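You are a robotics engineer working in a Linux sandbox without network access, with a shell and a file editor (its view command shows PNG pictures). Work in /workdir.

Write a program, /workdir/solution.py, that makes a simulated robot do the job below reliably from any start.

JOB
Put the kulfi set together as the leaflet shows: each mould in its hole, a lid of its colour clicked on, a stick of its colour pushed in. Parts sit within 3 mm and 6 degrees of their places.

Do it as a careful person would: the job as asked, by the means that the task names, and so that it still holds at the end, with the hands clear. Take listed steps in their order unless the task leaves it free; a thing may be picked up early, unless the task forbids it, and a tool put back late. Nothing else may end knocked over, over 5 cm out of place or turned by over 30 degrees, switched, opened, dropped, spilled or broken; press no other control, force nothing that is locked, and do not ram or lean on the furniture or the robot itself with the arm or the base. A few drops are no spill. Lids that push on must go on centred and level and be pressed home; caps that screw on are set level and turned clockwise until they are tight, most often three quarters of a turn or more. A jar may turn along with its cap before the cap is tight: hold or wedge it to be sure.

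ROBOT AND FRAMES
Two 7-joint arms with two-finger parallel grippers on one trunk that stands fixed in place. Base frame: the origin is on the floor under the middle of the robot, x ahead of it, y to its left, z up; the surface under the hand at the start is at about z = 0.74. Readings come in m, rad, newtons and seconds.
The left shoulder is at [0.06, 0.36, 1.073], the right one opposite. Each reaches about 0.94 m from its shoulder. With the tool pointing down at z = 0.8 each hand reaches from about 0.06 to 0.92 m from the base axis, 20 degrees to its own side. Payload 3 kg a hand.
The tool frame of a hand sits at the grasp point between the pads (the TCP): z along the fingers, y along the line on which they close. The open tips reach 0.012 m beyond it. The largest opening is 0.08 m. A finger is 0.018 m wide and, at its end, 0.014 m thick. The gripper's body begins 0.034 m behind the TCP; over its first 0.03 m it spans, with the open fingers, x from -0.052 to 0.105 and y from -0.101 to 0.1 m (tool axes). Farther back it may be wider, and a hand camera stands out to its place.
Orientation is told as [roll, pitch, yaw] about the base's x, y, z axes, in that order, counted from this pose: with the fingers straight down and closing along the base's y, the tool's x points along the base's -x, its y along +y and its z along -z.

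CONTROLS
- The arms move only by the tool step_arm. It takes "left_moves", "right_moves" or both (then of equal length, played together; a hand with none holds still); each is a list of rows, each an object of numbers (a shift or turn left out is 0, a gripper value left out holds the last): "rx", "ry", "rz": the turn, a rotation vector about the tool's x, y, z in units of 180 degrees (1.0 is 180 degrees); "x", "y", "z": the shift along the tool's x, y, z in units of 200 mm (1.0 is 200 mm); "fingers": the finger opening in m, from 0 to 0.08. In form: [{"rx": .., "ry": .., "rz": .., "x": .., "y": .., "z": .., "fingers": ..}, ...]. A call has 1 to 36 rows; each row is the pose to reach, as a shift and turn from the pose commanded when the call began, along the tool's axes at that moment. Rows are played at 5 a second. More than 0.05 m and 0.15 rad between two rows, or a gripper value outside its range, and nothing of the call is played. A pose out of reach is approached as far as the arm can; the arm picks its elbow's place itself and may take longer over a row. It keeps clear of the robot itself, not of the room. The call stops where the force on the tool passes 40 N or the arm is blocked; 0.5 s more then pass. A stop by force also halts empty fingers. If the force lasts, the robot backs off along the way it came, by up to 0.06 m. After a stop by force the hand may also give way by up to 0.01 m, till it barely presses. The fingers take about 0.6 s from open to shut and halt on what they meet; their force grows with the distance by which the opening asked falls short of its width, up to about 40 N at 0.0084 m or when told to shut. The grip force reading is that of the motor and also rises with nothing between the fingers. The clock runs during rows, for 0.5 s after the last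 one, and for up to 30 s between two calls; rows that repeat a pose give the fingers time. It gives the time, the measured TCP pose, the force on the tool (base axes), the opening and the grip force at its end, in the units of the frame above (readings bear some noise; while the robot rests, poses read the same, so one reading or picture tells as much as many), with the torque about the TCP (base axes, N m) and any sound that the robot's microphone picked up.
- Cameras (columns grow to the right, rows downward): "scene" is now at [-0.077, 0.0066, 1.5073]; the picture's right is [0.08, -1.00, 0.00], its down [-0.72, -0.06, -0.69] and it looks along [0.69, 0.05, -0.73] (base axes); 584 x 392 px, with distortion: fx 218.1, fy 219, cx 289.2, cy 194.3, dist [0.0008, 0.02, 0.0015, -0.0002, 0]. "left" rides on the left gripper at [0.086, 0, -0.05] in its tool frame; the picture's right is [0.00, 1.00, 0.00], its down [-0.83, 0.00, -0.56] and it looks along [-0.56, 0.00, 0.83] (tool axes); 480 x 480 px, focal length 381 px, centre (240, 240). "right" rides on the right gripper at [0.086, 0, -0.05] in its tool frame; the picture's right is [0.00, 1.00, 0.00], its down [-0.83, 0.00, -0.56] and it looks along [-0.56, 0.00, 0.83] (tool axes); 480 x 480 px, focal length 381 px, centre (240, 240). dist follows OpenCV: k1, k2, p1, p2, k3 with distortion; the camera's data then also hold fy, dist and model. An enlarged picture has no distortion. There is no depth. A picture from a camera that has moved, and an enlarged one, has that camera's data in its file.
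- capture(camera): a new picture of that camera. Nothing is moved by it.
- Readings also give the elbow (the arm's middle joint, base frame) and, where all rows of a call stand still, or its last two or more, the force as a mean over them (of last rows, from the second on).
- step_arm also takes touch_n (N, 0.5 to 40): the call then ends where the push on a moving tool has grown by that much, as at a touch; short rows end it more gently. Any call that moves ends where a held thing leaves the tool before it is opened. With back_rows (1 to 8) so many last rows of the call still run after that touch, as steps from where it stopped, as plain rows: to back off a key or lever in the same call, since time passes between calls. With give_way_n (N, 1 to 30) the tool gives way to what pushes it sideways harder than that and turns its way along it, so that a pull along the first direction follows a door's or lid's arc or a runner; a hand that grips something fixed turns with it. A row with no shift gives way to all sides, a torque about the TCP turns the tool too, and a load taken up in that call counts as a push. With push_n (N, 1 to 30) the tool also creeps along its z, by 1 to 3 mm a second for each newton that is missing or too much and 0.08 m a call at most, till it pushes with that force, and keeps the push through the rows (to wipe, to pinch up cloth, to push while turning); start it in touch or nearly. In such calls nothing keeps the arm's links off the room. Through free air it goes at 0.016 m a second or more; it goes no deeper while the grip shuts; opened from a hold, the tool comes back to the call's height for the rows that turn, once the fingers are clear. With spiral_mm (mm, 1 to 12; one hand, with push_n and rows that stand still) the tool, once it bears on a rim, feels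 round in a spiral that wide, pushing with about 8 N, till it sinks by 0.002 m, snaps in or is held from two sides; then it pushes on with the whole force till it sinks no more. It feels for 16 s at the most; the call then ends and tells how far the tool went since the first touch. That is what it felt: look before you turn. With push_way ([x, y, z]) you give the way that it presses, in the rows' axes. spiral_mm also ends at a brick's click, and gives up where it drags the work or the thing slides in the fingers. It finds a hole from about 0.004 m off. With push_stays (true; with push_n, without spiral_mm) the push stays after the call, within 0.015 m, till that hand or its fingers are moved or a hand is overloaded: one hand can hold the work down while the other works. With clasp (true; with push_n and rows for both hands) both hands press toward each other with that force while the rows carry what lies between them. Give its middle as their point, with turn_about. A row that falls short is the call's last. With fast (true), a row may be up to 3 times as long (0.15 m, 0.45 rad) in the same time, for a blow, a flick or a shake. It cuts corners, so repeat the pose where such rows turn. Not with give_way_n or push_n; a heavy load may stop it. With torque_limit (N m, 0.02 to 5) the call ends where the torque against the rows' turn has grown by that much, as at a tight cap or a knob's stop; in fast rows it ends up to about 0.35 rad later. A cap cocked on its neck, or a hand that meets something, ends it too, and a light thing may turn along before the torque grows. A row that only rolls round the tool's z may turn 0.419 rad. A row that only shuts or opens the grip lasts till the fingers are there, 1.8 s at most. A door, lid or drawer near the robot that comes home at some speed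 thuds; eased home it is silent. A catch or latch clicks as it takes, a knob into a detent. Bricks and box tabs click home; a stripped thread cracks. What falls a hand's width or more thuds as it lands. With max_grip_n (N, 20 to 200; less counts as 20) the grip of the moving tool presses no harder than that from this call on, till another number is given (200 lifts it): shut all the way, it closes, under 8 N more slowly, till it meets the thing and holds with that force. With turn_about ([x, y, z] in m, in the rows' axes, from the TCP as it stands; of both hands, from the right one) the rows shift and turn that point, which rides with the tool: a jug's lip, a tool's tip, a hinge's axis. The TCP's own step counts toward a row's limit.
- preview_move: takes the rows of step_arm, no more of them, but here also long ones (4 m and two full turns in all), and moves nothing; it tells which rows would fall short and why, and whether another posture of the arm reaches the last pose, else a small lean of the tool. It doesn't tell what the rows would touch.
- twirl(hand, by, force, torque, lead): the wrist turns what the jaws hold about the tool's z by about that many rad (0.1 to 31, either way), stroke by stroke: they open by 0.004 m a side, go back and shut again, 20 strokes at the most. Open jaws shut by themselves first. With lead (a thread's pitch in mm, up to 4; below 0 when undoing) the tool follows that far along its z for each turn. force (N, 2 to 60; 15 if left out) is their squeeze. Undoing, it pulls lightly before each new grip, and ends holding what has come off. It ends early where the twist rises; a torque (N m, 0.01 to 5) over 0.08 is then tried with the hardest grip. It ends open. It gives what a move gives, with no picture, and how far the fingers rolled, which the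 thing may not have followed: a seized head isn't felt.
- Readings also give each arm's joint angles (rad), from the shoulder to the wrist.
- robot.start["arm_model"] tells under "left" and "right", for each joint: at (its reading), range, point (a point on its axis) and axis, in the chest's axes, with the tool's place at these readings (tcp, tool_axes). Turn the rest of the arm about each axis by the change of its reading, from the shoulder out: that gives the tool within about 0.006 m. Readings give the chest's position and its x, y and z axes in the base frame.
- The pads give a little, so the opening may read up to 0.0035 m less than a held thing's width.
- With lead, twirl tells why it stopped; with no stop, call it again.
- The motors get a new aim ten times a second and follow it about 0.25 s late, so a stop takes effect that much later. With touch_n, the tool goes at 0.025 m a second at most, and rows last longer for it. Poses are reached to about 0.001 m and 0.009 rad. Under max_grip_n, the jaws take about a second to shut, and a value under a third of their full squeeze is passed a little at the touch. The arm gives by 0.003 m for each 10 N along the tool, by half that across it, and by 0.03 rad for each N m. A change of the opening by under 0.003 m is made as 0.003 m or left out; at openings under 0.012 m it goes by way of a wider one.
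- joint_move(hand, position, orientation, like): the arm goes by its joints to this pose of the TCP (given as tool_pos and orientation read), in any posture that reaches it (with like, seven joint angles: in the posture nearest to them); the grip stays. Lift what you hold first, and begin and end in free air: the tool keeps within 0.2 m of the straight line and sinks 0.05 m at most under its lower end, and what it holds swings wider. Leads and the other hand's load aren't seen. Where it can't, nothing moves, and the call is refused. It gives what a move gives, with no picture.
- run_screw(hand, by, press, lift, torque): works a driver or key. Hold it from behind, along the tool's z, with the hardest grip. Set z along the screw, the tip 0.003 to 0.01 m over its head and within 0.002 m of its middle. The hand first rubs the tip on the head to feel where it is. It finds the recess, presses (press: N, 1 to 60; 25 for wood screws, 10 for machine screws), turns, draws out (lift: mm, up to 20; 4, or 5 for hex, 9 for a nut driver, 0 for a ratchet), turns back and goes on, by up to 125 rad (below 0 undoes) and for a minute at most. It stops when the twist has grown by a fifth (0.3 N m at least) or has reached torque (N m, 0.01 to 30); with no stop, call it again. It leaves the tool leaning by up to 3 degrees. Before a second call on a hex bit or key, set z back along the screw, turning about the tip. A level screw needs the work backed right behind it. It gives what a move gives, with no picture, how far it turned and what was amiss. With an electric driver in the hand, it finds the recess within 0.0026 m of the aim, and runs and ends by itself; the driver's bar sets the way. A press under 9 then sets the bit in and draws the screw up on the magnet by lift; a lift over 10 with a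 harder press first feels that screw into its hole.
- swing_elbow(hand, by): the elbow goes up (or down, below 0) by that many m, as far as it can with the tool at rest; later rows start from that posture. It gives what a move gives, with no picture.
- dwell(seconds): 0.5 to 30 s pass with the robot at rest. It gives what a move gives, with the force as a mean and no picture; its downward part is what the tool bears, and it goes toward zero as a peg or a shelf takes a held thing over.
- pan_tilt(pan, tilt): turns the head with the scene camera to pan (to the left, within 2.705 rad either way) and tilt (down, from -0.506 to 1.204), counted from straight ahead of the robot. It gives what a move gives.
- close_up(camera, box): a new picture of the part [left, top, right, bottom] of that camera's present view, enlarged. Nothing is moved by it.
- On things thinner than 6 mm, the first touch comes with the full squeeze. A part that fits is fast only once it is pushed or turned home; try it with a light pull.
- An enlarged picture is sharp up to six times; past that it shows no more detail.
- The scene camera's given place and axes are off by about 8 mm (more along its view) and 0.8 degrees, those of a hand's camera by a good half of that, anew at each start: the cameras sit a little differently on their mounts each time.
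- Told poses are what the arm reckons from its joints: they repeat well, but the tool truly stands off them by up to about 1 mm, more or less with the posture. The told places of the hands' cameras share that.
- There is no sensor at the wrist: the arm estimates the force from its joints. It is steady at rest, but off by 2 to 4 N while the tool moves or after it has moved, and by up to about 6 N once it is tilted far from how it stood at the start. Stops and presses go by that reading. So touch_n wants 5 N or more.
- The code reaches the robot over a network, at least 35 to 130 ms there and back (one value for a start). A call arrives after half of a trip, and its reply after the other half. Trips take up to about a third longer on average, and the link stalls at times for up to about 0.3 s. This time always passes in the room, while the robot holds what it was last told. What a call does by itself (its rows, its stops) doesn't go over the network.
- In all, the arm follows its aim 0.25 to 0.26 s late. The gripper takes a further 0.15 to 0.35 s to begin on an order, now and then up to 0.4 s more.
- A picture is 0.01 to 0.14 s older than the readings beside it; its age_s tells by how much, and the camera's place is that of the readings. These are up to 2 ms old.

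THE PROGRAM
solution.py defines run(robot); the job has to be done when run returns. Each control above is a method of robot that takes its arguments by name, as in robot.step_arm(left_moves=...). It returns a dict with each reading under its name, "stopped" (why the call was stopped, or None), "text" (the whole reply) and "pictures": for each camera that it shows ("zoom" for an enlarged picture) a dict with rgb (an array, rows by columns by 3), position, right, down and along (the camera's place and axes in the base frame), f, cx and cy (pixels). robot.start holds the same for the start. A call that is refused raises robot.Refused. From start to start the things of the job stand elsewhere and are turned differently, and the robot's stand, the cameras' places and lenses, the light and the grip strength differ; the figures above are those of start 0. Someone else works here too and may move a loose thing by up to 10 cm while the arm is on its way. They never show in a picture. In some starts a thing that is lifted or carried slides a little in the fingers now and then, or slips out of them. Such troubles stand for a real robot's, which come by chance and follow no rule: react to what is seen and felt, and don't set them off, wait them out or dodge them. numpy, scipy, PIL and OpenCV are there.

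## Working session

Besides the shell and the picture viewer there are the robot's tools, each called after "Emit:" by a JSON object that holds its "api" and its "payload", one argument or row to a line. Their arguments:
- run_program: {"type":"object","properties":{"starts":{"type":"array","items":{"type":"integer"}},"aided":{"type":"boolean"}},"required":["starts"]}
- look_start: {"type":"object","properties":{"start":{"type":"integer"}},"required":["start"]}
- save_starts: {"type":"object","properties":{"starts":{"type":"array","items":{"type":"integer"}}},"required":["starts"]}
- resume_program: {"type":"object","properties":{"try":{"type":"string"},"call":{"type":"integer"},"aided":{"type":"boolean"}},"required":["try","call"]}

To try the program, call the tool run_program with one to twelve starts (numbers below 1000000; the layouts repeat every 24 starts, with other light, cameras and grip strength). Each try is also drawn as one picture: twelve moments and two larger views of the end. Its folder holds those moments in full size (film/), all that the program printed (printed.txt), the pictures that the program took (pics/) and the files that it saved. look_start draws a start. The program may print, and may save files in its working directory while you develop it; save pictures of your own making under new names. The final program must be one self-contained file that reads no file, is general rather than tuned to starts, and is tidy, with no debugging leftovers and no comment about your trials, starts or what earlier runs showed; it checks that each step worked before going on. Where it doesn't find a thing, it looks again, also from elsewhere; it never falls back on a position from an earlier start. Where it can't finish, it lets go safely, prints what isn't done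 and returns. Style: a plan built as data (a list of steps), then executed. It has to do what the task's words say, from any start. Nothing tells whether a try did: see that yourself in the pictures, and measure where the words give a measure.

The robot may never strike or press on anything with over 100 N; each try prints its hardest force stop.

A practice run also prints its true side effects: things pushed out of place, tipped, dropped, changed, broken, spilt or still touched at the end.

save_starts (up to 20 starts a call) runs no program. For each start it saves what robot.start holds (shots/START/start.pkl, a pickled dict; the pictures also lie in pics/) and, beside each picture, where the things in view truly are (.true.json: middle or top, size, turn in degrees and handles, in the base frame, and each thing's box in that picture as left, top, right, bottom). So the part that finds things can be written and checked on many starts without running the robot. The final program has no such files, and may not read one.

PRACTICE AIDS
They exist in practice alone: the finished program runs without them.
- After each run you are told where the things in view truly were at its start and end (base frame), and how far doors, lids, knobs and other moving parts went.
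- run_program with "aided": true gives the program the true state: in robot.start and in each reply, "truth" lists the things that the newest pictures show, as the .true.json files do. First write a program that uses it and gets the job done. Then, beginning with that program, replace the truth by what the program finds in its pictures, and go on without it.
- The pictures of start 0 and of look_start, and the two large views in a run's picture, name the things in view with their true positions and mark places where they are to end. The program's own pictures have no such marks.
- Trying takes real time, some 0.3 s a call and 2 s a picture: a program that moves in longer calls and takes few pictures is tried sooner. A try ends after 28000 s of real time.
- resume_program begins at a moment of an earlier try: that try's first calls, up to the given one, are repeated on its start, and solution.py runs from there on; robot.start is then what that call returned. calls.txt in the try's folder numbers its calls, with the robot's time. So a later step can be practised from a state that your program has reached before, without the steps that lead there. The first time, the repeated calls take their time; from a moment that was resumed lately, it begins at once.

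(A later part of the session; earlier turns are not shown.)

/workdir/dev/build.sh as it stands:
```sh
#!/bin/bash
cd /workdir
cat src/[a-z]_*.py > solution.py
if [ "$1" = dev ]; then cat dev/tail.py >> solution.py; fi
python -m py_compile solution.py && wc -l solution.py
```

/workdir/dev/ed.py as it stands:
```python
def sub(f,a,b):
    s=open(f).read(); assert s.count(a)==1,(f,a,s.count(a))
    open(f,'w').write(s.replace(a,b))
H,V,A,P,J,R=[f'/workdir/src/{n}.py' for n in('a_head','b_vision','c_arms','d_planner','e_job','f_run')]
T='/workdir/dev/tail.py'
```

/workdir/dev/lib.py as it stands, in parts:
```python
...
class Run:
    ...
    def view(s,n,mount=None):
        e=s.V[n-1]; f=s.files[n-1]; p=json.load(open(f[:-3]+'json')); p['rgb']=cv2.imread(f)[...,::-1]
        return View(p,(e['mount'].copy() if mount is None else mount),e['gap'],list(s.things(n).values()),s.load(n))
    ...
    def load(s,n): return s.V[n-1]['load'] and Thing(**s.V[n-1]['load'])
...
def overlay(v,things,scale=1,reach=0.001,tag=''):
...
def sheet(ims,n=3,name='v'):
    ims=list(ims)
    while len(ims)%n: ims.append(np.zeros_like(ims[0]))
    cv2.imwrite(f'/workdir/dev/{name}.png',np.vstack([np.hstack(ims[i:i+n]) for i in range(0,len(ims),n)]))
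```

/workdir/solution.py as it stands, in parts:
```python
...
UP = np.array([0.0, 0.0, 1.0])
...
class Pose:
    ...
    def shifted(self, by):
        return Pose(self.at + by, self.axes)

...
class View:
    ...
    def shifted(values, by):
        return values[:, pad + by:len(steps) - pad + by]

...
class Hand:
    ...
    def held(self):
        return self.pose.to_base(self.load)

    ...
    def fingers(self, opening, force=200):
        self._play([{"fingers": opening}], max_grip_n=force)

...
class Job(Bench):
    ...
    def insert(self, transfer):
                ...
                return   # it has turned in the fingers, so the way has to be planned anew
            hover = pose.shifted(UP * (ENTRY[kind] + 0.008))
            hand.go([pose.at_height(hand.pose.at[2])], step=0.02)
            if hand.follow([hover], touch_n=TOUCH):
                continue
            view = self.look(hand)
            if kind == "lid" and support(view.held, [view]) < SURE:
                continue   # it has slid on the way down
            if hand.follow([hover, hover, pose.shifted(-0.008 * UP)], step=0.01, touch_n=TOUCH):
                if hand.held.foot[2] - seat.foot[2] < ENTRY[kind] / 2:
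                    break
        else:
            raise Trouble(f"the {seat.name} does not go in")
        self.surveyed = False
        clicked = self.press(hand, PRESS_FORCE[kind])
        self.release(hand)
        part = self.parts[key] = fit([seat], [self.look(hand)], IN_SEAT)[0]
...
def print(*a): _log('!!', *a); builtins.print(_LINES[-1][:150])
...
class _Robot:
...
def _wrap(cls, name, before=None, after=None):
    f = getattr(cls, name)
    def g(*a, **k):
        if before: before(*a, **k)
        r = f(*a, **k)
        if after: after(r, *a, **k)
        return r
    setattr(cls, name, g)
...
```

```bash
cd /workdir; sed -n 420,610p src/b_vision.py; cat dev/resume.py
```

```text
    """Where a flat pattern at height z lies: (score, yaw, place), best first.

    `masks` gives the pattern's bright region and its darker ones, from its own coordinates.
    """
    total, count = 0, 0
    for view, image in zip(views, images):
        flat = view.from_above(np.where(view.masked, -1, image).astype(np.float32), z, -1)[::2, ::2]
        total, count = total + flat.clip(0), count + (flat >= 0)
    mosaic = np.float32(total / (count + 0.05))
    cells = np.moveaxis(np.mgrid[-42:43, -42:43], 0, -1) * 2 * GRID
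    options = []
    for yaw in np.radians(np.arange(0, 180, step)):
        bright, *darker = [cv2.filter2D(mosaic, -1, np.float32(mask / mask.sum()))
                           for mask in masks(cells @ turn(UP * yaw)[:2, :2])]
        score = np.prod([(bright - level).clip(0) for level in darker], axis=0)
        row, column = np.unravel_index(score.argmax(), score.shape)
        options.append((score.max(), yaw, grid_point(2 * row, 2 * column, TABLE)))
    return sorted(options, key=lambda option: -option[0])


def find_stand(views):
    """The white plate with six holes."""
    def masks(local):
        edge = (np.abs(local) - STAND_HALF).max(-1)
        hole = np.linalg.norm(local[:, :, None] - HOLES, axis=-1).min(-1) - HOLE_RADIUS
        return (edge < -0.003) & (hole > 0.003), hole < -0.003, (edge > 0.004) & (edge < 0.018)

    whites = [np.minimum(view.rgb.min(-1), 1.8) for view in views]
    stands = [Thing("stand", "white", foot, turn(UP * yaw))
              for _, yaw, foot in best_places(views, whites, TABLE + HEIGHT["stand"], masks, 6)[:3]]
    return max(fit(stands, views, resting, (0.010, 0.006, 0.003, 0.0015)), key=lambda s: s.support)


def find_rack(views):
    """The wooden block that the sticks come in."""
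    def masks(local):
        edge = (np.abs(local) - RACK_HALF).max(-1)
        return edge < 0, (edge > 0.002) & (edge < 0.016)

    woods = [view.labels == LABEL["wood"] for view in views]
    score, yaw, foot = best_places(views, woods, TABLE + HEIGHT["rack"], masks, 2)[0]
    return Thing("rack", "wood", foot, turn(UP * yaw), score)


def find_spots(views, things):
    """Places where a part may be put down: among the things, or beside them and well inside the grey top."""
    bare = 0
    for view in views:
        rgb = cv2.GaussianBlur(view.rgb, (0, 0), 2)
        grey = (np.ptp(rgb, axis=-1) < 0.08 * rgb.mean(-1)) & (np.abs(rgb.mean(-1) - 1) < 0.3)
        bare = bare + view.from_above(np.float32(~view.masked * (2 * grey - 1)), TABLE, 0)
    contours = cv2.findContours(np.uint8(bare > 0), cv2.RETR_EXTERNAL, cv2.CHAIN_APPROX_SIMPLE)[0]
    columns, rows = max(contours, key=cv2.contourArea)[:, 0].T
    feet = np.array([thing.foot for thing in things])
    corners = np.array([grid_point(*cell, TABLE) for cell in zip(rows, columns)])
    spots = np.array([(x, y, TABLE) for x in np.arange(feet[:, 0].min(), WORK_AREA[1], 0.02)
                      for y in np.arange(*WORK_AREA[2:], 0.02)])
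    hulls = [cv2.convexHull(np.float32(points[:, :2])) for points in (feet, corners)]
    among, on_top = np.array([[cv2.pointPolygonTest(hull, (x, y), True) for x, y, _ in spots] for hull in hulls])
    return spots[(among > -0.01) | ((among > -0.25) & (on_top > 0.08))]


def read_leaflet(view):
    """The leaflet's "from above" panel: its colours, row by row from the top left, and its pose."""
    discs = []
    for colour in COLOURS:
        mask = cv2.morphologyEx(np.uint8(view.labels == LABEL[colour]), cv2.MORPH_CLOSE, np.ones((3, 3)))
        for contour in cv2.findContours(mask, cv2.RETR_EXTERNAL, cv2.CHAIN_APPROX_NONE)[0]:
            area = cv2.contourArea(contour)
            if area > 60 and len(contour) > 5:
                centre, (short, long), _ = cv2.fitEllipse(contour)
                if abs(area - np.pi / 4 * short * long) < 0.05 * area and long < 2 * short:
                    discs.append((colour, np.array(centre), area))
    lattice = np.array([[i, j, 0.0] for j in (0.5, -0.5) for i in (-1, 0, 1)]) * LEAFLET_PITCH
    for _, middle, area in discs:
        six = [d for d in discs if np.linalg.norm(d[1] - middle) < 2.7 * area ** 0.5 and 0.6 < d[2] / area < 1.6]
        if sorted(d[0] for d in six) != sorted(COLOURS):
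            continue
        spots = view.on_plane(np.array([d[1] for d in six]), TABLE + LEAFLET_PANEL_Z)
        spots -= spots.mean(0)
        right = np.linalg.svd(spots)[2][0]
        right *= -np.sign(right[1])
        far_first = np.argsort(-spots @ np.cross(UP, right))
        order = [k for row in far_first.reshape(2, 3) for k in sorted(row, key=lambda k: spots[k] @ right)]
        pixels = np.array([six[k][1] for k in order])
        heights = TABLE + LEAFLET_PANEL_Z + lattice[:, 1] * np.cos(LEAFLET_LEAN)
        spots = np.array([view.on_plane(pixel, z)[0] for pixel, z in zip(pixels, heights)])
        right = unit(lattice[:, 0] @ spots)
        up = UP * np.cos(LEAFLET_LEAN) + np.cross(UP, right) * np.sin(LEAFLET_LEAN)
        panel = Thing("leaflet", "white", spots.mean(0), np.array([right, up, np.cross(right, up)]).T)
        if np.abs(panel.to_base(lattice) - spots).max() < 0.15 * LEAFLET_PITCH:
            return [six[k][0] for k in order], panel
    return None


def paint_maps(views, known):
    """The pictures' labels, unseen where the hand or a known thing is in the way."""
    maps = []
    for view in views:
        labels = np.where(view.masked, UNSEEN, view.labels).astype(np.uint8)
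        for thing in known:
            cover = cv2.dilate(np.uint8(view.covered(*pieces(thing))), np.ones((7, 7))) > 0
            own = thing.kind == "leaflet" or labels == LABEL.get(thing.colour, GREY)
            labels[cover & own] = UNSEEN
        maps.append(labels)
    return maps


def votes(views, maps, colour, discs):
    """How far the pictures agree, at each place of the table, on discs (radius, z) of this colour."""
    counts = np.zeros(2, object)
    for radius, z in discs:
        flats = np.array([view.from_above(labels, z, UNSEEN) for view, labels in zip(views, maps)])
        for k, label in enumerate((LABEL[colour], GREY)):
            counts[k] += cv2.filter2D(np.float32((flats == label).sum(0)), -1, disc(radius)) / len(discs)
    return counts[0] / (counts[0] + 2 * counts[1] + 1)


def find_upright(key, views, maps):
    """The likeliest pose of a part that stands on the table or in the rack."""
    kind, colour = key
    z = TABLE + LOOSE_FOOT[kind]
    score = votes(views, maps, colour, [(radius, z + height) for radius, height in CORES[kind]])
    guesses = [Thing(kind, colour, grid_point(row, column, z), sunk=HEIGHT["rack"] * (kind == "stick"))
               for row, column in peaks(score, 3, 0.2)]
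    return max(fit(guesses, views, resting), key=lambda guess: guess.support) if guesses else None


def find_paint(colour, views, maps):
    """Points where the pictures agree on something of this colour, the likeliest first."""
    levels = TABLE + np.arange(0.006, 0.12, 0.008)
    scores = np.array([votes(views, maps, colour, [(0.004, z)]) for z in levels])
    blurred = np.array([cv2.GaussianBlur(score, (0, 0), 3) for score in scores])
    return [grid_point(row, column, levels[blurred[:, row, column].argmax()])
            for row, column in peaks(blurred.max(0), 3, 0.12)]


def find_fallen(key, point, views, maps):
    """The pose, however it is turned, in which a part near the point best covers its paint."""
    part = Thing(*key, point)
    sights = []
    for view, labels in zip(views, maps):
        near = view.covered(point + np.array(list(itertools.product((-0.06, 0.06), repeat=3))))
        paint = (labels == LABEL[part.colour]) & near
        if paint.sum() > 40:
            sights.append((view, np.where(paint, 1.0, np.where(labels == GREY, -1.0, 0.0))[::2, ::2], paint.sum() / 4))
    if len(sights) < 2:
        return None
    clouds = [np.vstack([circle(*c, 16) for c in piece]) - UP * HEIGHT[part.kind] / 2 for piece in SHAPES[part.kind]]

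    def mismatch(middle, axes):
        total = 0
        for view, worth, area in sights:
            mask = np.zeros(worth.shape, np.uint8)
            for cloud in clouds:
                flat = np.clip(view.project(middle + cloud @ axes.T), -999, 999)
                cv2.fillConvexPoly(mask, cv2.convexHull(np.int32(8 * flat)), 1, shift=4)
            total -= worth[mask > 0].sum() / area
        return total / len(sights)

    def climbed(middle, axes, steps):
        best = mismatch(middle, axes)
        for step in steps:
            for change in np.vstack([np.eye(5), -np.eye(5)] * 2) * step:
                other = middle + change[:3], axes @ turn(np.r_[30 * change[3:], 0])
                if mismatch(*other) < best:
                    (middle, axes), best = other, mismatch(*other)
        return best, middle, axes

    directions = [heading(yaw) * np.sin(lean) + UP * np.cos(lean) for lean in np.linspace(0, np.pi, 5)
                  for yaw in np.linspace(0, 2 * np.pi, round(1 + 9 * np.sin(lean)), endpoint=False)]
    rough = sorted((climbed(point, swing(UP, axis), (0.010, 0.005)) for axis in directions), key=lambda r: r[0])
    fine = [climbed(middle, axes, (0.005, 0.003, 0.002, 0.001)) for _, middle, axes in rough[:5]]
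    guesses = [part.posed(middle, axes[:, 2]) for _, middle, axes in fine]
    guesses = fit(guesses, views, [0.004, 0.004, 0.004, 0.15, 0.15, 0.15], (0.004, 0.003, 0.0015, 0.001))
    return max(guesses, key=lambda guess: guess.support - mismatch(guess.middle, guess.axes))


def stray_paint(view, point):
    """Whether a picture shows, close to the point, a part's colour where no such part is known."""
    labels = paint_maps([view], view.scene)[0]
    near = view.covered(np.r_[point[:2], TABLE] + np.vstack([circle(0.09, 0.0), circle(0.06, 0.03)]))
    stray = near & np.isin(labels, [LABEL[colour] for colour in COLOURS])
    width = max(5, round(0.008 * view.f / view.local(point)[2]))
    return cv2.erode(np.uint8(stray), np.ones((width, width)), borderValue=0).any()


# dev build that takes over the knowledge of RUN at picture N:  resume.py RUN N [extra.py]
exec(open('/workdir/dev/lib.py').read())
import base64,subprocess
r=Run(sys.argv[1]); n=int(sys.argv[2]); M=r.mounts()
n0=next(e['n'] for e in r.V if np.any(e['mount']))
far=[r.view(e['n'],M[e['side']]) for e in r.V[:n0]]; T=list(r.things(n).values())
T0=[Thing(**t) for t in pickle.load(open(r.dir+'/things.pkl','rb'))]
state=dict(things=[vars(t) for t in T],mounts=M,spots=find_spots([v for v in far if v.at[2]>1.19],T0))
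subprocess.run(['/workdir/dev/build.sh','dev'])
open('/workdir/solution.py','a').write('''
import base64
_STATE = pickle.loads(base64.b64decode(%r))
def _restore(j):
    T = [Thing(**t) for t in _STATE['things']]
    j.stand, j.rack, j.leaflet = T[:3]; j.parts = {t.key: t for t in T[3:]}; j.spots = _STATE['spots']
    j.colours = ['red', 'yellow', 'green', 'blue', 'pink', 'purple']
    j.home = {k for k, t in j.parts.items() if length(t.foot - j.seat(k).foot) < 0.003}
    for h in j.hands: h.mount[:] = _STATE['mounts'][h.side]
    _extra(j)
    j.find_all(j.survey())
def _extra(j): pass
Job.learn_table = _restore
if any(t['kind'] == 'mould' and t['sunk'] for t in _STATE['things']):
    Job.draw_stand_near = Job.clear_stand = lambda j: None
''' % base64.b64encode(pickle.dumps(state)) + (open(sys.argv[3]).read() if sys.argv[3:] else ''))
```

```bash
cd /workdir; python - <<'E'
exec(open('/workdir/dev/ed.py').read())
sub(J,'pose.shifted(-0.008 * UP)], step=0.01','pose.shifted(-0.016 * UP)], step=0.01')
E
cat > dev/chaos.py <<'E'

# ---- fault injection (practice only): lets some loads fall on their way
_CH = dict(rng=None, plan=None, count={})
_travel0 = Hand.travel
def _travel(hand, goal, things, fingers=None):
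    if _CH['rng'] is None:
        rng = _CH['rng'] = np.random.default_rng(int(abs(hand.robot.start['right_tool_pos'][0]) * 1e4) + int(hand.robot.start['pictures']['left']['rgb'].sum()) % 1000)
        _CH['plan'] = {(k, int(rng.integers(1, 7))) for k in KINDS_DROPPED}
    if hand.load and _CH.get('armed') == hand.load.key:
        _CH['armed'] = None
        go = hand.go
        def cut(poses, **k):
            n = max(1, int(len(poses) * _CH['rng'].uniform(0.2, 1.05)))
            go(poses[:n], **k)
            print('CHAOS drop', hand.load.name, hand.held.middle * 1e3)
            hand.fingers(min(0.08, hand.width + 0.012)); hand.fingers(0.0)
        hand.go = cut
        try: return _travel0(hand, goal, things, fingers)
        finally: del hand.go
    return _travel0(hand, goal, things, fingers)
Hand.travel = _travel
def _arm(r, j, g):
    k = g.load.kind; n = _CH['count'][k] = _CH['count'].get(k, 0) + 1
    if (k, n) in _CH['plan']: _CH['armed'] = g.load.key
_wrap(Job, 'pick', after=_arm)
KINDS_DROPPED = ['mould', 'stick']
E
dev/build.sh dev; cat dev/chaos.py >> solution.py; cat dev/brief.py
```

```text
1892 solution.py
import sys,glob,re
for d in sorted(sum([glob.glob(f'/workdir/runs/{a}*') for a in sys.argv[1:]],[])):
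    try: L=open(d+'/log.txt').read().split('\n')
    except FileNotFoundError: continue
    out=[]; cur=None; tries=0; notes=[]
    def flush():
        if cur and (tries>1 or notes): out.append(f'{cur} tries {tries} '+' | '.join(notes))
    for l in L:
        m=re.match(r'\[(\d+)s p(\d+)\] PICK (\w+ \w+) (\w+)',l)
        if m: flush(); cur=f'p{m[2]} {m[3]} {m[4]}'; tries=0; notes=[]
        elif 'seat off' in l: tries+=1
        elif any(k in l for k in ('SHORT','SLID','PUT','!!','FIND ALL')) and 'END' not in l and 'put together' not in l:
            (notes if cur else out).append(l[:95])
        elif 'load sup' in l:
            s=float(re.search(r'sup ([\d.]+)',l)[1]); mv=float(re.search(r'moved ([\d.]+)',l)[1])
            if s<0.7 or mv>5: notes.append(f"load {l.split(']')[0][1:]} sup {s} mv {mv}")
        elif 'sight' in l or 'seated' in l:
            s=float(re.search(r'sup ([\d.]+)',l)[1])
            if 0<s<0.62: notes.append(l[:60])
    flush()
    print(d.split('/')[-1], L[-2][:60]); print('\n'.join('    '+o[:420] for o in out))
```

Emit:
{"api": "run_program", "payload": {
  "starts": [48,51,53,55,56,57,62,63],
  "aided": true
}}

```text
start 48: the program ran to its end; ended at 1214 s after 718 calls; force stops 0; side effects: none; picture: runs/030_start48/film.png
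truly, at the start (base frame, m): kulfi stand middle [0.727, 0.124, 0.765], turned 165.0 degrees; red mould middle [0.816, 0.291, 0.78], turned -116.0 degrees; red stick middle [0.501, 0.108, 0.791], turned -86.0 degrees; yellow mould middle [0.625, 0.464, 0.78], turned -18.0 degrees; yellow stick middle [0.49, 0.242, 0.791], turned -86.0 degrees; green mould middle [0.551, 0.481, 0.78], turned -22.0 degrees; green stick middle [0.504, 0.063, 0.791], turned -86.0 degrees; blue mould middle [0.726, 0.268, 0.78], turned 44.0 degrees; blue stick middle [0.497, 0.153, 0.791], turned -86.0 degrees; pink mould middle [0.567, 0.326, 0.78], turned 30.0 degrees; pink stick middle [0.508, 0.018, 0.791], turned -86.0 degrees; purple mould middle [0.779, 0.382, 0.78], turned -51.0 degrees; purple stick middle [0.494, 0.197, 0.791], turned -86.0 degrees; red lid middle [0.65, -0.173, 0.749], turned -175.0 degrees; yellow lid middle [0.502, -0.179, 0.749], turned -103.0 degrees; green lid middle [0.781, -0.273, 0.749], turned 92.0 degrees
truly, at the end (base frame, m): kulfi stand middle [0.668, 0.064, 0.765], turned 126.0 degrees; red mould middle [0.656, 0.141, 0.788], turned -136.0 degrees; red stick middle [0.656, 0.142, 0.826], turned -55.0 degrees; yellow mould middle [0.696, 0.084, 0.788], turned -58.0 degrees; yellow stick middle [0.697, 0.084, 0.826], turned -66.0 degrees; green mould middle [0.737, 0.027, 0.788], turned -61.0 degrees; blue mould middle [0.598, 0.099, 0.788], turned 74.0 degrees; blue stick middle [0.493, 0.151, 0.791], turned -85.0 degrees; pink mould middle [0.639, 0.043, 0.788], turned 8.0 degrees; pink stick middle [0.504, 0.017, 0.791], turned -85.0 degrees; purple mould middle [0.681, -0.014, 0.788], turned -103.0 degrees; purple stick middle [0.536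, 0.14, 0.747], turned 10.0 degrees; red lid middle [0.656, 0.141, 0.829], turned -144.0 degrees; yellow lid middle [0.696, 0.084, 0.829], turned -14.0 degrees; green lid middle [0.737, 0.027, 0.829], turned 170.0 degrees; blue lid middle [0.598, 0.099, 0.829], turned -18.0 degrees
[254s p59] !! CHAOS drop pink mould [639.8  42.8 897.8]
[257s p59] !! fit the pink mould: the pink mould slipped out of the fingers
[376s p87] !! fit the green lid: the green lid is not where it was
[768s p173] !! CHAOS drop purple stick [558.3 113.5 938.4]
[770s p173] !! fit the purple stick: the purple stick slipped out of the fingers
[829s p191] !! SEARCH ('stick', 'purple') ('sup 0.43 lean 44', array([541.2, 129.5, 720.7]), 'err[  5.2 -10.5 -26.3]', 90)
[829s p191] !! fit the purple stick: found no way to bring the purple stick to its seat
[866s p203] !! fit the purple stick: found no way to bring the purple stick to its seat
[905s p215] !! fit the purple stick: found no way to bring the purple stick to its seat
[951s p227] !! fit the purple stick: found no way to bring the purple stick to its seat
[999s p239] !! fit the purple stick: found no way to bring the purple stick to its seat
[1038s p251] !! fit the purple stick: found no way to bring the purple stick to its seat
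[1116s p269] !! SEARCH ('stick', 'purple') ('sup 0.45 lean 55', array([539.9, 133.9, 725.5]), 'err[  3.9  -6.1 -21.5]', 90)
[1116s p269] !! fit the purple stick: found no way to bring the purple stick to its seat
[1160s p281] !! fit the purple stick: found no way to bring the purple stick to its seat
[1207s p293] !! fit the purple stick: found no way to bring the purple stick to its seat
[1214s p293] !! Not done: fit the purple stick; fit the pink stick; fit the blue stick; check the finished set
[1214s p293] !! END cpu 165 home 15

start 51: the program ran to its end; ended at 1002 s after 561 calls; force stops 0; side effects: none; picture: runs/030_start51/film.png
truly, at the start (base frame, m): kulfi stand middle [0.728, 0.043, 0.765], turned -23.0 degrees; red mould middle [0.721, 0.248, 0.78], turned -168.0 degrees; red stick middle [0.507, -0.035, 0.791], turned -98.0 degrees; yellow mould middle [0.642, 0.313, 0.78], turned -106.0 degrees; yellow stick middle [0.525, 0.099, 0.791], turned -98.0 degrees; green mould middle [0.847, 0.2, 0.78], turned -176.0 degrees; green stick middle [0.501, -0.08, 0.791], turned -98.0 degrees; blue mould middle [0.657, 0.449, 0.78], turned -99.0 degrees; blue stick middle [0.513, 0.01, 0.791], turned -98.0 degrees; pink mould middle [0.672, -0.131, 0.78], turned 97.0 degrees; pink stick middle [0.494, -0.124, 0.791], turned -98.0 degrees; purple mould middle [0.578, 0.193, 0.78], turned 86.0 degrees; purple stick middle [0.519, 0.054, 0.791], turned -98.0 degrees; red lid middle [0.848, -0.289, 0.749], turned 84.0 degrees; yellow lid middle [0.777, -0.143, 0.749], turned 131.0 degrees; green lid middle [0.61, -0.249, 0.749], turned 89.0 degrees
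truly, at the end (base frame, m): kulfi stand middle [0.684, 0.042, 0.765], turned -64.0 degrees; red mould middle [0.684, 0.121, 0.788], turned 172.0 degrees; red stick middle [0.685, 0.121, 0.826], turned -78.0 degrees; yellow mould middle [0.715, 0.058, 0.788], turned -129.0 degrees; yellow stick middle [0.716, 0.058, 0.826], turned -97.0 degrees; green mould middle [0.747, -0.005, 0.788], turned 154.0 degrees; green stick middle [0.747, -0.005, 0.826], turned -57.0 degrees; blue mould middle [0.622, 0.089, 0.788], turned -162.0 degrees; blue stick middle [0.623, 0.09, 0.826], turned -88.0 degrees; pink mould middle [0.653, 0.027, 0.788], turned 65.0 degrees; pink stick middle [0.654, 0.027, 0.826], turned -20.0 degrees; purple mould middle [0.683, -0.036, 0.788], turned 63.0 degrees; purple stick middle [0.683, -0.036, 0.826], turned -98.0 degrees; red lid middle [0.684, 0.121, 0.829], turned 133.0 degrees; yellow lid middle [0.715, 0.058, 0.829], turned 125.0 degrees; green lid middle [0.747, -0.005, 0.829], turned 8.0 degrees
[268s p59] !! CHAOS drop pink mould [666.8 -91.3 897.4]
[270s p59] !! fit the pink mould: the pink mould slipped out of the fingers
[335s p77] !! SEARCH ('mould', 'pink') ('sup 0.96 lean 85', array([ 669.2, -142.3,  758. ]), 'err[-0.8 -1.3  1. ]', 84)
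[863s p177] !! CHAOS drop pink stick [ 489.3 -125.3  938.2]
[865s p177] !! fit the pink stick: the pink stick slipped out of the fingers
[1002s p209] !! The kulfi set is put together.
[1002s p209] !! END cpu 128 home 18

start 53: the program ran to its end; ended at 879 s after 510 calls; force stops 0; side effects: none; picture: runs/030_start53/film.png
truly, at the start (base frame, m): kulfi stand middle [0.698, 0.034, 0.765], turned -160.0 degrees; red mould middle [0.663, 0.209, 0.78], turned -96.0 degrees; red stick middle [0.506, -0.028, 0.791], turned -93.0 degrees; yellow mould middle [0.52, 0.183, 0.78], turned 174.0 degrees; yellow stick middle [0.514, 0.107, 0.791], turned -93.0 degrees; green mould middle [0.489, 0.271, 0.78], turned 167.0 degrees; green stick middle [0.504, -0.073, 0.791], turned -93.0 degrees; blue mould middle [0.733, 0.313, 0.78], turned 76.0 degrees; blue stick middle [0.509, 0.017, 0.791], turned -93.0 degrees; pink mould middle [0.593, 0.378, 0.78], turned 99.0 degrees; pink stick middle [0.502, -0.118, 0.791], turned -93.0 degrees; purple mould middle [0.785, 0.216, 0.78], turned -19.0 degrees; purple stick middle [0.511, 0.062, 0.791], turned -93.0 degrees; red lid middle [0.718, -0.135, 0.749], turned -105.0 degrees; yellow lid middle [0.677, -0.272, 0.749], turned 120.0 degrees; green lid middle [0.61, -0.138, 0.749], turned 88.0 degrees
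truly, at the end (base frame, m): kulfi stand middle [0.67, 0.018, 0.765], turned 180.0 degrees; red mould middle [0.6, 0.053, 0.788], turned -167.0 degrees; red stick middle [0.6, 0.053, 0.826], turned -92.0 degrees; yellow mould middle [0.67, 0.054, 0.788], turned 164.0 degrees; yellow stick middle [0.67, 0.054, 0.826], turned -103.0 degrees; green mould middle [0.74, 0.053, 0.788], turned 156.0 degrees; green stick middle [0.74, 0.054, 0.826], turned -73.0 degrees; blue mould middle [0.599, -0.017, 0.788], turned 76.0 degrees; blue stick middle [0.599, -0.017, 0.826], turned -58.0 degrees; pink mould middle [0.669, -0.016, 0.788], turned 88.0 degrees; pink stick middle [0.669, -0.016, 0.826], turned -84.0 degrees; purple mould middle [0.74, -0.016, 0.788], turned -27.0 degrees; purple stick middle [0.74, -0.016, 0.826], turned -73.0 degrees; red lid middle [0.6, 0.053, 0.829], turned -135.0 degrees; yellow lid middle [0.67, 0.054, 0.829], turned 114.0 degrees; green lid middle [0.74, 0.053, 0.829], turned 98.0 degrees
[180s p38] !! CHAOS drop yellow mould [580.  132.9 897.5]
[182s p38] !! fit the yellow mould: the yellow mould slipped out of the fingers
[779s p166] !! CHAOS drop blue stick [504.5  16.5 938. ]
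[782s p166] !! fit the blue stick: the blue stick slipped out of the fingers
[879s p191] !! The kulfi set is put together.
[879s p191] !! END cpu 117 home 18

start 55: the program ran to its end; ended at 1292 s after 763 calls; force stops 0; side effects: none; picture: runs/030_start55/film.png
truly, at the start (base frame, m): kulfi stand middle [0.732, 0.074, 0.765], turned -125.0 degrees; red mould middle [0.554, 0.214, 0.78], turned -79.0 degrees; red stick middle [0.52, -0.02, 0.791], turned -103.0 degrees; yellow mould middle [0.691, 0.346, 0.78], turned -134.0 degrees; yellow stick middle [0.551, 0.112, 0.791], turned -103.0 degrees; green mould middle [0.582, 0.429, 0.78], turned 90.0 degrees; green stick middle [0.51, -0.064, 0.791], turned -103.0 degrees; blue mould middle [0.683, 0.251, 0.78], turned -12.0 degrees; blue stick middle [0.53, 0.024, 0.791], turned -103.0 degrees; pink mould middle [0.494, 0.289, 0.78], turned -40.0 degrees; pink stick middle [0.5, -0.108, 0.791], turned -103.0 degrees; purple mould middle [0.739, 0.501, 0.78], turned -57.0 degrees; purple stick middle [0.541, 0.068, 0.791], turned -103.0 degrees; red lid middle [0.796, -0.263, 0.749], turned 79.0 degrees; yellow lid middle [0.636, -0.14, 0.749], turned 147.0 degrees; green lid middle [0.875, -0.338, 0.749], turned 19.0 degrees
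truly, at the end (base frame, m): kulfi stand middle [0.658, 0.014, 0.765], turned -105.0 degrees; red mould middle [0.709, 0.072, 0.788], turned -89.0 degrees; red stick middle [0.71, 0.073, 0.826], turned -103.0 degrees; yellow mould middle [0.691, 0.005, 0.788], turned -153.0 degrees; yellow stick middle [0.692, 0.006, 0.826], turned -113.0 degrees; green mould middle [0.674, -0.063, 0.788], turned 49.0 degrees; green stick middle [0.674, -0.063, 0.826], turned -114.0 degrees; blue mould middle [0.642, 0.09, 0.788], turned -102.0 degrees; blue stick middle [0.52, 0.107, 0.787], turned -136.0 degrees; pink mould middle [0.624, 0.023, 0.788], turned -29.0 degrees; pink stick middle [0.624, 0.023, 0.826], turned -83.0 degrees; purple mould middle [0.606, -0.044, 0.788], turned -96.0 degrees; purple stick middle [0.607, -0.044, 0.826], turned -113.0 degrees; red lid middle [0.709, 0.072, 0.829], turned 59.0 degrees; yellow lid middle [0.691, 0.005, 0.829], turned 177.0 degrees; green lid middle [0.674, -0.063, 0.829], turned 47.0 degrees
[260s p59] !! CHAOS drop pink mould [605.6  55.4 896.7]
[262s p59] !! fit the pink mould: the pink mould slipped out of the fingers
[324s p77] !! SEARCH ('mould', 'pink') ('sup 0.97 lean 0', array([606.1,  54.5, 830.2]), 'err[-0.9  1.5  0.2]', 0)
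[757s p172] !! CHAOS drop blue stick [607.6 102.2 937.4]
[759s p172] !! fit the blue stick: the blue stick slipped out of the fingers
[831s p190] !! SEARCH ('stick', 'blue') ('sup 0.75 lean 90', array([525.4, 101.5, 786.5]), 'err[ 5.4 -5.5 -0.5]', 90)
[831s p190] !! fit the blue stick: found no way to bring the blue stick to its seat
[867s p202] !! SEARCH ('stick', 'pink') None
[867s p202] !! fit the pink stick: the pink stick is not in sight
[909s p214] !! SEARCH ('stick', 'pink') None
[909s p214] !! fit the pink stick: the pink stick is not in sight
[949s p226] !! SEARCH ('stick', 'pink') None
[949s p226] !! fit the pink stick: the pink stick is not in sight
[989s p238] !! SEARCH ('stick', 'pink') None
[989s p238] !! fit the pink stick: the pink stick is not in sight
[1045s p250] !! SEARCH ('stick', 'pink') None
[1045s p250] !! fit the pink stick: the pink stick is not in sight
[1090s p262] !! SEARCH ('stick', 'pink') None
[1090s p262] !! fit the pink stick: the pink stick is not in sight
[1137s p274] !! SEARCH ('stick', 'pink') None
[1137s p274] !! fit the pink stick: the pink stick is not in sight
[1192s p286] !! SEARCH ('stick', 'pink') None
[1192s p286] !! fit the pink stick: the pink stick is not in sight
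[1237s p298] !! SEARCH ('stick', 'pink') None
[1237s p298] !! fit the pink stick: the pink stick is not in sight
[1283s p310] !! SEARCH ('stick', 'pink') None
[1283s p310] !! fit the pink stick: the pink stick is not in sight
[1292s p310] !! Not done: fit the pink stick; fit the blue stick; check the finished set
[1292s p310] !! END cpu 176 home 16

start 56: the program ran to its end; ended at 879 s after 518 calls; force stops 0; side effects: none; picture: runs/030_start56/film.png
truly, at the start (base frame, m): kulfi stand middle [0.778, 0.086, 0.765], turned 54.0 degrees; red mould middle [0.772, 0.362, 0.78], turned -24.0 degrees; red stick middle [0.501, 0.101, 0.791], turned -91.0 degrees; yellow mould middle [0.515, 0.434, 0.78], turned 86.0 degrees; yellow stick middle [0.502, 0.236, 0.791], turned -91.0 degrees; green mould middle [0.67, 0.511, 0.78], turned 70.0 degrees; green stick middle [0.5, 0.056, 0.791], turned -91.0 degrees; blue mould middle [0.579, 0.069, 0.78], turned -36.0 degrees; blue stick middle [0.501, 0.146, 0.791], turned -91.0 degrees; pink mould middle [0.779, 0.279, 0.78], turned -140.0 degrees; pink stick middle [0.5, 0.011, 0.791], turned -91.0 degrees; purple mould middle [0.635, 0.281, 0.78], turned -83.0 degrees; purple stick middle [0.502, 0.191, 0.791], turned -91.0 degrees; red lid middle [0.639, -0.183, 0.749], turned -93.0 degrees; yellow lid middle [0.849, -0.1, 0.749], turned 51.0 degrees; green lid middle [0.764, -0.244, 0.749], turned -145.0 degrees
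truly, at the end (base frame, m): kulfi stand middle [0.688, 0.056, 0.765], turned 94.0 degrees; red mould middle [0.718, 0.127, 0.788], turned -46.0 degrees; red stick middle [0.719, 0.127, 0.826], turned -120.0 degrees; yellow mould middle [0.723, 0.058, 0.788], turned 59.0 degrees; yellow stick middle [0.723, 0.057, 0.826], turned -140.0 degrees; green mould middle [0.727, -0.011, 0.788], turned 30.0 degrees; green stick middle [0.727, -0.012, 0.826], turned -110.0 degrees; blue mould middle [0.648, 0.123, 0.788], turned -8.0 degrees; blue stick middle [0.649, 0.123, 0.826], turned -171.0 degrees; pink mould middle [0.653, 0.054, 0.788], turned 149.0 degrees; pink stick middle [0.653, 0.054, 0.826], turned -99.0 degrees; purple mould middle [0.656, -0.016, 0.788], turned -81.0 degrees; purple stick middle [0.657, -0.016, 0.826], turned -101.0 degrees; red lid middle [0.718, 0.127, 0.829], turned -165.0 degrees; yellow lid middle [0.723, 0.058, 0.829], turned 92.0 degrees; green lid middle [0.727, -0.011, 0.829], turned -145.0 degrees
[200s p45] !! CHAOS drop red mould [718.9 128.9 897.6]
[203s p45] !! fit the red mould: the red mould slipped out of the fingers
[750s p166] !! CHAOS drop blue stick [615.  132.3 937.9]
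[753s p166] !! fit the blue stick: the blue stick slipped out of the fingers
[813s p184] !! SEARCH ('stick', 'blue') ('sup 0.98 lean 90', array([831.8, 409.3, 746.5]), 'err[ 0.8 -0.7 -0.5]', 90)
[879s p197] !! The kulfi set is put together.
[879s p197] !! END cpu 119 home 18

start 57: the program ran to its end; ended at 1954 s after 1164 calls; force stops 0; side effects: none; picture: runs/030_start57/film.png
truly, at the start (base frame, m): kulfi stand middle [0.69, 0.075, 0.765], turned 91.0 degrees; red mould middle [0.689, 0.261, 0.78], turned 158.0 degrees; red stick middle [0.507, 0.067, 0.791], turned -89.0 degrees; yellow mould middle [0.527, 0.28, 0.78], turned -5.0 degrees; yellow stick middle [0.505, 0.202, 0.791], turned -89.0 degrees; green mould middle [0.837, 0.458, 0.78], turned 169.0 degrees; green stick middle [0.508, 0.022, 0.791], turned -89.0 degrees; blue mould middle [0.622, 0.425, 0.78], turned 15.0 degrees; blue stick middle [0.506, 0.112, 0.791], turned -89.0 degrees; pink mould middle [0.787, 0.261, 0.78], turned -52.0 degrees; pink stick middle [0.509, -0.023, 0.791], turned -89.0 degrees; purple mould middle [0.483, 0.49, 0.78], turned 20.0 degrees; purple stick middle [0.505, 0.157, 0.791], turned -89.0 degrees; red lid middle [0.798, -0.292, 0.749], turned 72.0 degrees; yellow lid middle [0.612, -0.131, 0.749], turned 73.0 degrees; green lid middle [0.776, -0.094, 0.749], turned 147.0 degrees
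truly, at the end (base frame, m): kulfi stand middle [0.647, 0.048, 0.765], turned 91.0 degrees; red mould middle [0.68, 0.119, 0.788], turned 134.0 degrees; red stick middle [0.68, 0.119, 0.826], turned -109.0 degrees; yellow mould middle [0.682, 0.049, 0.788], turned -26.0 degrees; yellow stick middle [0.683, 0.048, 0.826], turned -98.0 degrees; green mould middle [0.683, -0.021, 0.788], turned 117.0 degrees; green stick middle [0.683, -0.021, 0.826], turned -89.0 degrees; blue mould middle [0.61, 0.117, 0.788], turned -5.0 degrees; blue stick middle [0.504, 0.112, 0.791], turned -89.0 degrees; pink mould middle [0.611, 0.048, 0.788], turned -2.0 degrees; pink stick middle [0.547, 0.002, 0.785], turned -82.0 degrees; purple mould middle [0.613, -0.022, 0.788], turned -1.0 degrees; purple stick middle [0.614, -0.022, 0.826], turned -99.0 degrees; red lid middle [0.68, 0.119, 0.829], turned 67.0 degrees; yellow lid middle [0.682, 0.049, 0.829], turned 52.0 degrees; green lid middle [0.683, -0.021, 0.829], turned -175.0 degrees
[277s p59] !! CHAOS drop pink mould [762.7 233.2 897.3]
[280s p59] !! fit the pink mould: the pink mould slipped out of the fingers
[596s p130] !! fit the blue lid: the blue lid slipped out of the fingers
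[808s p181] !! CHAOS drop pink stick [537.1   6.  938.2]
[811s p181] !! fit the pink stick: the pink stick slipped out of the fingers
[875s p199] !! SEARCH ('stick', 'pink') ('sup 0.85 lean 86', array([547.6,   4.4, 785.5]), 'err[0.6 2.4 0.5]', 86)
[875s p199] !! fit the pink stick: found no way to bring the pink stick to its seat
[921s p211] !! fit the pink stick: found no way to bring the pink stick to its seat
[969s p223] !! fit the pink stick: found no way to bring the pink stick to its seat
[1008s p235] !! fit the pink stick: found no way to bring the pink stick to its seat
[1049s p247] !! fit the pink stick: found no way to bring the pink stick to its seat
[1095s p259] !! fit the pink stick: found no way to bring the pink stick to its seat
[1150s p271] !! fit the pink stick: found no way to bring the pink stick to its seat
[1199s p283] !! fit the pink stick: found no way to bring the pink stick to its seat
[1276s p307] !! SEARCH ('stick', 'purple') None
[1276s p307] !! fit the purple stick: the purple stick is not in sight
[1381s p337] !! SEARCH ('stick', 'purple') None
[1381s p337] !! fit the purple stick: the purple stick is not in sight
[1443s p355] !! SEARCH ('stick', 'purple') None
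[1443s p355] !! fit the purple stick: the purple stick is not in sight
[1480s p367] !! SEARCH ('stick', 'purple') None
[1480s p367] !! fit the purple stick: the purple stick is not in sight
[1591s p397] !! SEARCH ('stick', 'purple') None
[1591s p397] !! fit the purple stick: the purple stick is not in sight
[1648s p415] !! SEARCH ('stick', 'purple') None
[1648s p415] !! fit the purple stick: the purple stick is not in sight
[1690s p427] !! SEARCH ('stick', 'purple') None
[1690s p427] !! fit the purple stick: the purple stick is not in sight
[1802s p457] !! SEARCH ('stick', 'purple') None
[1802s p457] !! fit the purple stick: the purple stick is not in sight
[1877s p481] !! SEARCH ('stick', 'purple') None
[1877s p481] !! fit the purple stick: the purple stick is not in sight
[1948s p499] !! SEARCH ('stick', 'purple') None
[1948s p499] !! fit the purple stick: the purple stick is not in sight
[1954s p499] !! Not done: fit the purple stick; fit the pink stick; fit the blue stick; check the finished set
[1954s p499] !! END cpu 233 home 15

start 62: the program ran to its end; ended at 1367 s after 825 calls; force stops 0; side effects: none; picture: runs/030_start62/film.png
truly, at the start (base frame, m): kulfi stand middle [0.705, 0.05, 0.765], turned -90.0 degrees; red mould middle [0.82, 0.167, 0.78], turned -20.0 degrees; red stick middle [0.526, 0.024, 0.791], turned -92.0 degrees; yellow mould middle [0.787, 0.324, 0.78], turned -120.0 degrees; yellow stick middle [0.532, 0.159, 0.791], turned -92.0 degrees; green mould middle [0.671, 0.203, 0.78], turned -22.0 degrees; green stick middle [0.525, -0.021, 0.791], turned -92.0 degrees; blue mould middle [0.529, 0.414, 0.78], turned 73.0 degrees; blue stick middle [0.528, 0.069, 0.791], turned -92.0 degrees; pink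 mould middle [0.559, 0.281, 0.78], turned 23.0 degrees; pink stick middle [0.523, -0.066, 0.791], turned -92.0 degrees; purple mould middle [0.636, 0.378, 0.78], turned 140.0 degrees; purple stick middle [0.53, 0.114, 0.791], turned -92.0 degrees; red lid middle [0.529, -0.389, 0.749], turned 129.0 degrees; yellow lid middle [0.483, -0.181, 0.749], turned 93.0 degrees; green lid middle [0.636, -0.295, 0.749], turned -84.0 degrees
truly, at the end (base frame, m): kulfi stand middle [0.675, 0.035, 0.765], turned -70.0 degrees; red mould middle [0.685, 0.113, 0.788], turned -50.0 degrees; red stick middle [0.685, 0.113, 0.826], turned -93.0 degrees; yellow mould middle [0.708, 0.047, 0.788], turned -141.0 degrees; yellow stick middle [0.709, 0.048, 0.826], turned -102.0 degrees; green mould middle [0.732, -0.018, 0.788], turned -41.0 degrees; green stick middle [0.732, -0.018, 0.826], turned -102.0 degrees; blue mould middle [0.618, 0.089, 0.788], turned 2.0 degrees; blue stick middle [0.551, 0.063, 0.79], turned -37.0 degrees; pink mould middle [0.642, 0.023, 0.788], turned -35.0 degrees; pink stick middle [0.642, 0.024, 0.826], turned -92.0 degrees; purple mould middle [0.666, -0.043, 0.788], turned 70.0 degrees; purple stick middle [0.666, -0.043, 0.826], turned -113.0 degrees; red lid middle [0.685, 0.113, 0.829], turned 159.0 degrees; yellow lid middle [0.708, 0.047, 0.829], turned 92.0 degrees; green lid middle [0.732, -0.018, 0.829], turned -64.0 degrees
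[290s p66] !! CHAOS drop blue mould [619.7  88.6 898.7]
[293s p66] !! fit the blue mould: the blue mould slipped out of the fingers
[733s p166] !! CHAOS drop blue stick [584.3  95.2 938. ]
[735s p166] !! fit the blue stick: the blue stick slipped out of the fingers
[794s p184] !! SEARCH ('stick', 'blue') ('sup 0.97 lean 94', array([552. ,  61.5, 789.9]), 'err[ 1.  -1.5 -0.1]', 94)
[794s p184] !! fit the blue stick: found no way to bring the blue stick to its seat
[831s p196] !! SEARCH ('stick', 'pink') None
[831s p196] !! fit the pink stick: the pink stick is not in sight
[871s p208] !! SEARCH ('stick', 'pink') None
[871s p208] !! fit the pink stick: the pink stick is not in sight
[956s p232] !! SEARCH ('stick', 'pink') None
[956s p232] !! fit the pink stick: the pink stick is not in sight
[999s p244] !! SEARCH ('stick', 'pink') None
[999s p244] !! fit the pink stick: the pink stick is not in sight
[1048s p256] !! SEARCH ('stick', 'pink') None
[1048s p256] !! fit the pink stick: the pink stick is not in sight
[1131s p280] !! SEARCH ('stick', 'pink') None
[1131s p280] !! fit the pink stick: the pink stick is not in sight
[1167s p292] !! SEARCH ('stick', 'pink') None
[1167s p292] !! fit the pink stick: the pink stick is not in sight
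[1214s p304] !! SEARCH ('stick', 'pink') None
[1214s p304] !! fit the pink stick: the pink stick is not in sight
[1324s p334] !! SEARCH ('stick', 'pink') None
[1324s p334] !! fit the pink stick: the pink stick is not in sight
[1359s p346] !! SEARCH ('stick', 'pink') None
[1359s p346] !! fit the pink stick: the pink stick is not in sight
[1367s p346] !! Not done: fit the pink stick; fit the blue stick; check the finished set
[1367s p346] !! END cpu 185 home 16

start 63: the program ran to its end; ended at 1060 s after 637 calls; force stops 0; side effects: none; picture: runs/030_start63/film.png
truly, at the start (base frame, m): kulfi stand middle [0.761, 0.035, 0.765], turned 175.0 degrees; red mould middle [0.664, 0.288, 0.78], turned 179.0 degrees; red stick middle [0.553, 0.121, 0.791], turned -83.0 degrees; yellow mould middle [0.667, 0.488, 0.78], turned -114.0 degrees; yellow stick middle [0.538, 0.255, 0.791], turned -83.0 degrees; green mould middle [0.87, 0.513, 0.78], turned -95.0 degrees; green stick middle [0.558, 0.076, 0.791], turned -83.0 degrees; blue mould middle [0.751, 0.574, 0.78], turned -180.0 degrees; blue stick middle [0.548, 0.166, 0.791], turned -83.0 degrees; pink mould middle [0.735, 0.303, 0.78], turned -156.0 degrees; pink stick middle [0.564, 0.032, 0.791], turned -83.0 degrees; purple mould middle [0.862, 0.273, 0.78], turned -49.0 degrees; purple stick middle [0.543, 0.21, 0.791], turned -83.0 degrees; red lid middle [0.803, -0.393, 0.749], turned -128.0 degrees; yellow lid middle [0.628, -0.146, 0.749], turned 98.0 degrees; green lid middle [0.838, -0.252, 0.749], turned 27.0 degrees
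truly, at the end (base frame, m): kulfi stand middle [0.687, 0.005, 0.765], turned -95.0 degrees; red mould middle [0.729, 0.072, 0.788], turned 150.0 degrees; red stick middle [0.553, 0.121, 0.791], turned -83.0 degrees; yellow mould middle [0.722, 0.002, 0.788], turned -152.0 degrees; yellow stick middle [0.685, -0.057, 0.797], turned 162.0 degrees; green mould middle [0.715, -0.068, 0.788], turned 175.0 degrees; green stick middle [0.715, -0.068, 0.826], turned -102.0 degrees; blue mould middle [0.658, 0.078, 0.788], turned -155.0 degrees; blue stick middle [0.547, 0.166, 0.791], turned -83.0 degrees; pink mould middle [0.653, 0.008, 0.788], turned -164.0 degrees; pink stick middle [0.564, 0.032, 0.791], turned -83.0 degrees; purple mould middle [0.646, -0.061, 0.788], turned -88.0 degrees; purple stick middle [0.542, 0.21, 0.791], turned -83.0 degrees; red lid middle [0.729, 0.072, 0.829], turned -126.0 degrees; yellow lid middle [0.722, 0.002, 0.829], turned 69.0 degrees; green lid middle [0.715, -0.068, 0.829], turned 27.0 degrees
[296s p66] !! CHAOS drop blue mould [703.5 306.6 897.4]
[298s p66] !! fit the blue mould: the blue mould slipped out of the fingers
[652s p145] !! CHAOS drop yellow stick [689.6 -10.9 937.3]
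[655s p145] !! fit the yellow stick: the yellow stick slipped out of the fingers
[713s p163] !! SEARCH ('stick', 'yellow') ('sup 0.97 lean 91', array([685.6, -56.5, 797. ]), 'err[0.6 0.5 0. ]', 90)
[713s p163] !! fit the yellow stick: found no way to bring the yellow stick to its seat
[749s p175] !! fit the yellow stick: found no way to bring the yellow stick to its seat
[796s p187] !! fit the yellow stick: found no way to bring the yellow stick to its seat
[842s p199] !! fit the yellow stick: found no way to bring the yellow stick to its seat
[880s p211] !! fit the yellow stick: found no way to bring the yellow stick to its seat
[920s p223] !! fit the yellow stick: found no way to bring the yellow stick to its seat
[967s p235] !! fit the yellow stick: found no way to bring the yellow stick to its seat
[1014s p247] !! fit the yellow stick: found no way to bring the yellow stick to its seat
[1053s p259] !! fit the yellow stick: found no way to bring the yellow stick to its seat
[1060s p259] !! Not done: fit the yellow stick; fit the red stick; fit the purple stick; fit the pink stick; fit the blue stick; check the finished se
[1060s p259] !! END cpu 144 home 13
```

```bash
cd /workdir; cat dev/multi.py; cat > dev/t46.py <<'E'
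exec(open('/workdir/dev/lib.py').read())
ims=[]
for run,ns in(('030_start48',(186,188,190)),('030_start55',(185,187,189)),('030_start57',(194,196,198)),('030_start62',(179,181,183)),('030_start63',(158,160,162))):
    r=Run(run)
    for n in ns: ims.append(cv2.resize(overlay(r.view(n),[],tag=f'{run}:{n}'),(360,360),interpolation=cv2.INTER_AREA))
sheet([ims[3*(k%5)+k//5] for k in range(15)],5)
E
python dev/t46.py
```

```text
exec(open('/workdir/dev/lib.py').read())
# usage: multi.py run:n[:name] ...
ims=[]
for a in sys.argv[1:]:
    run,n,*name=a.split(':'); r=Run(run); n=int(n); v=r.view(n); T=r.things(n)
    if not name: th=[]
    elif name[0]=='load': th=fit([v.tool.to_base(r.load(n))],[v],[0.004, 0.002, 0.004, 0.03, 0.15, 0], frame=v.tool.axes)
    elif name[0]=='all': th=list(T.values())
    else: th=fit([T[name[0].replace('_',' ')]],[v],resting)
    ims.append(overlay(v,th,tag=a+(' %.2f'%th[0].support if len(th)==1 else '')))
sheet(ims,min(3,len(ims)))
```

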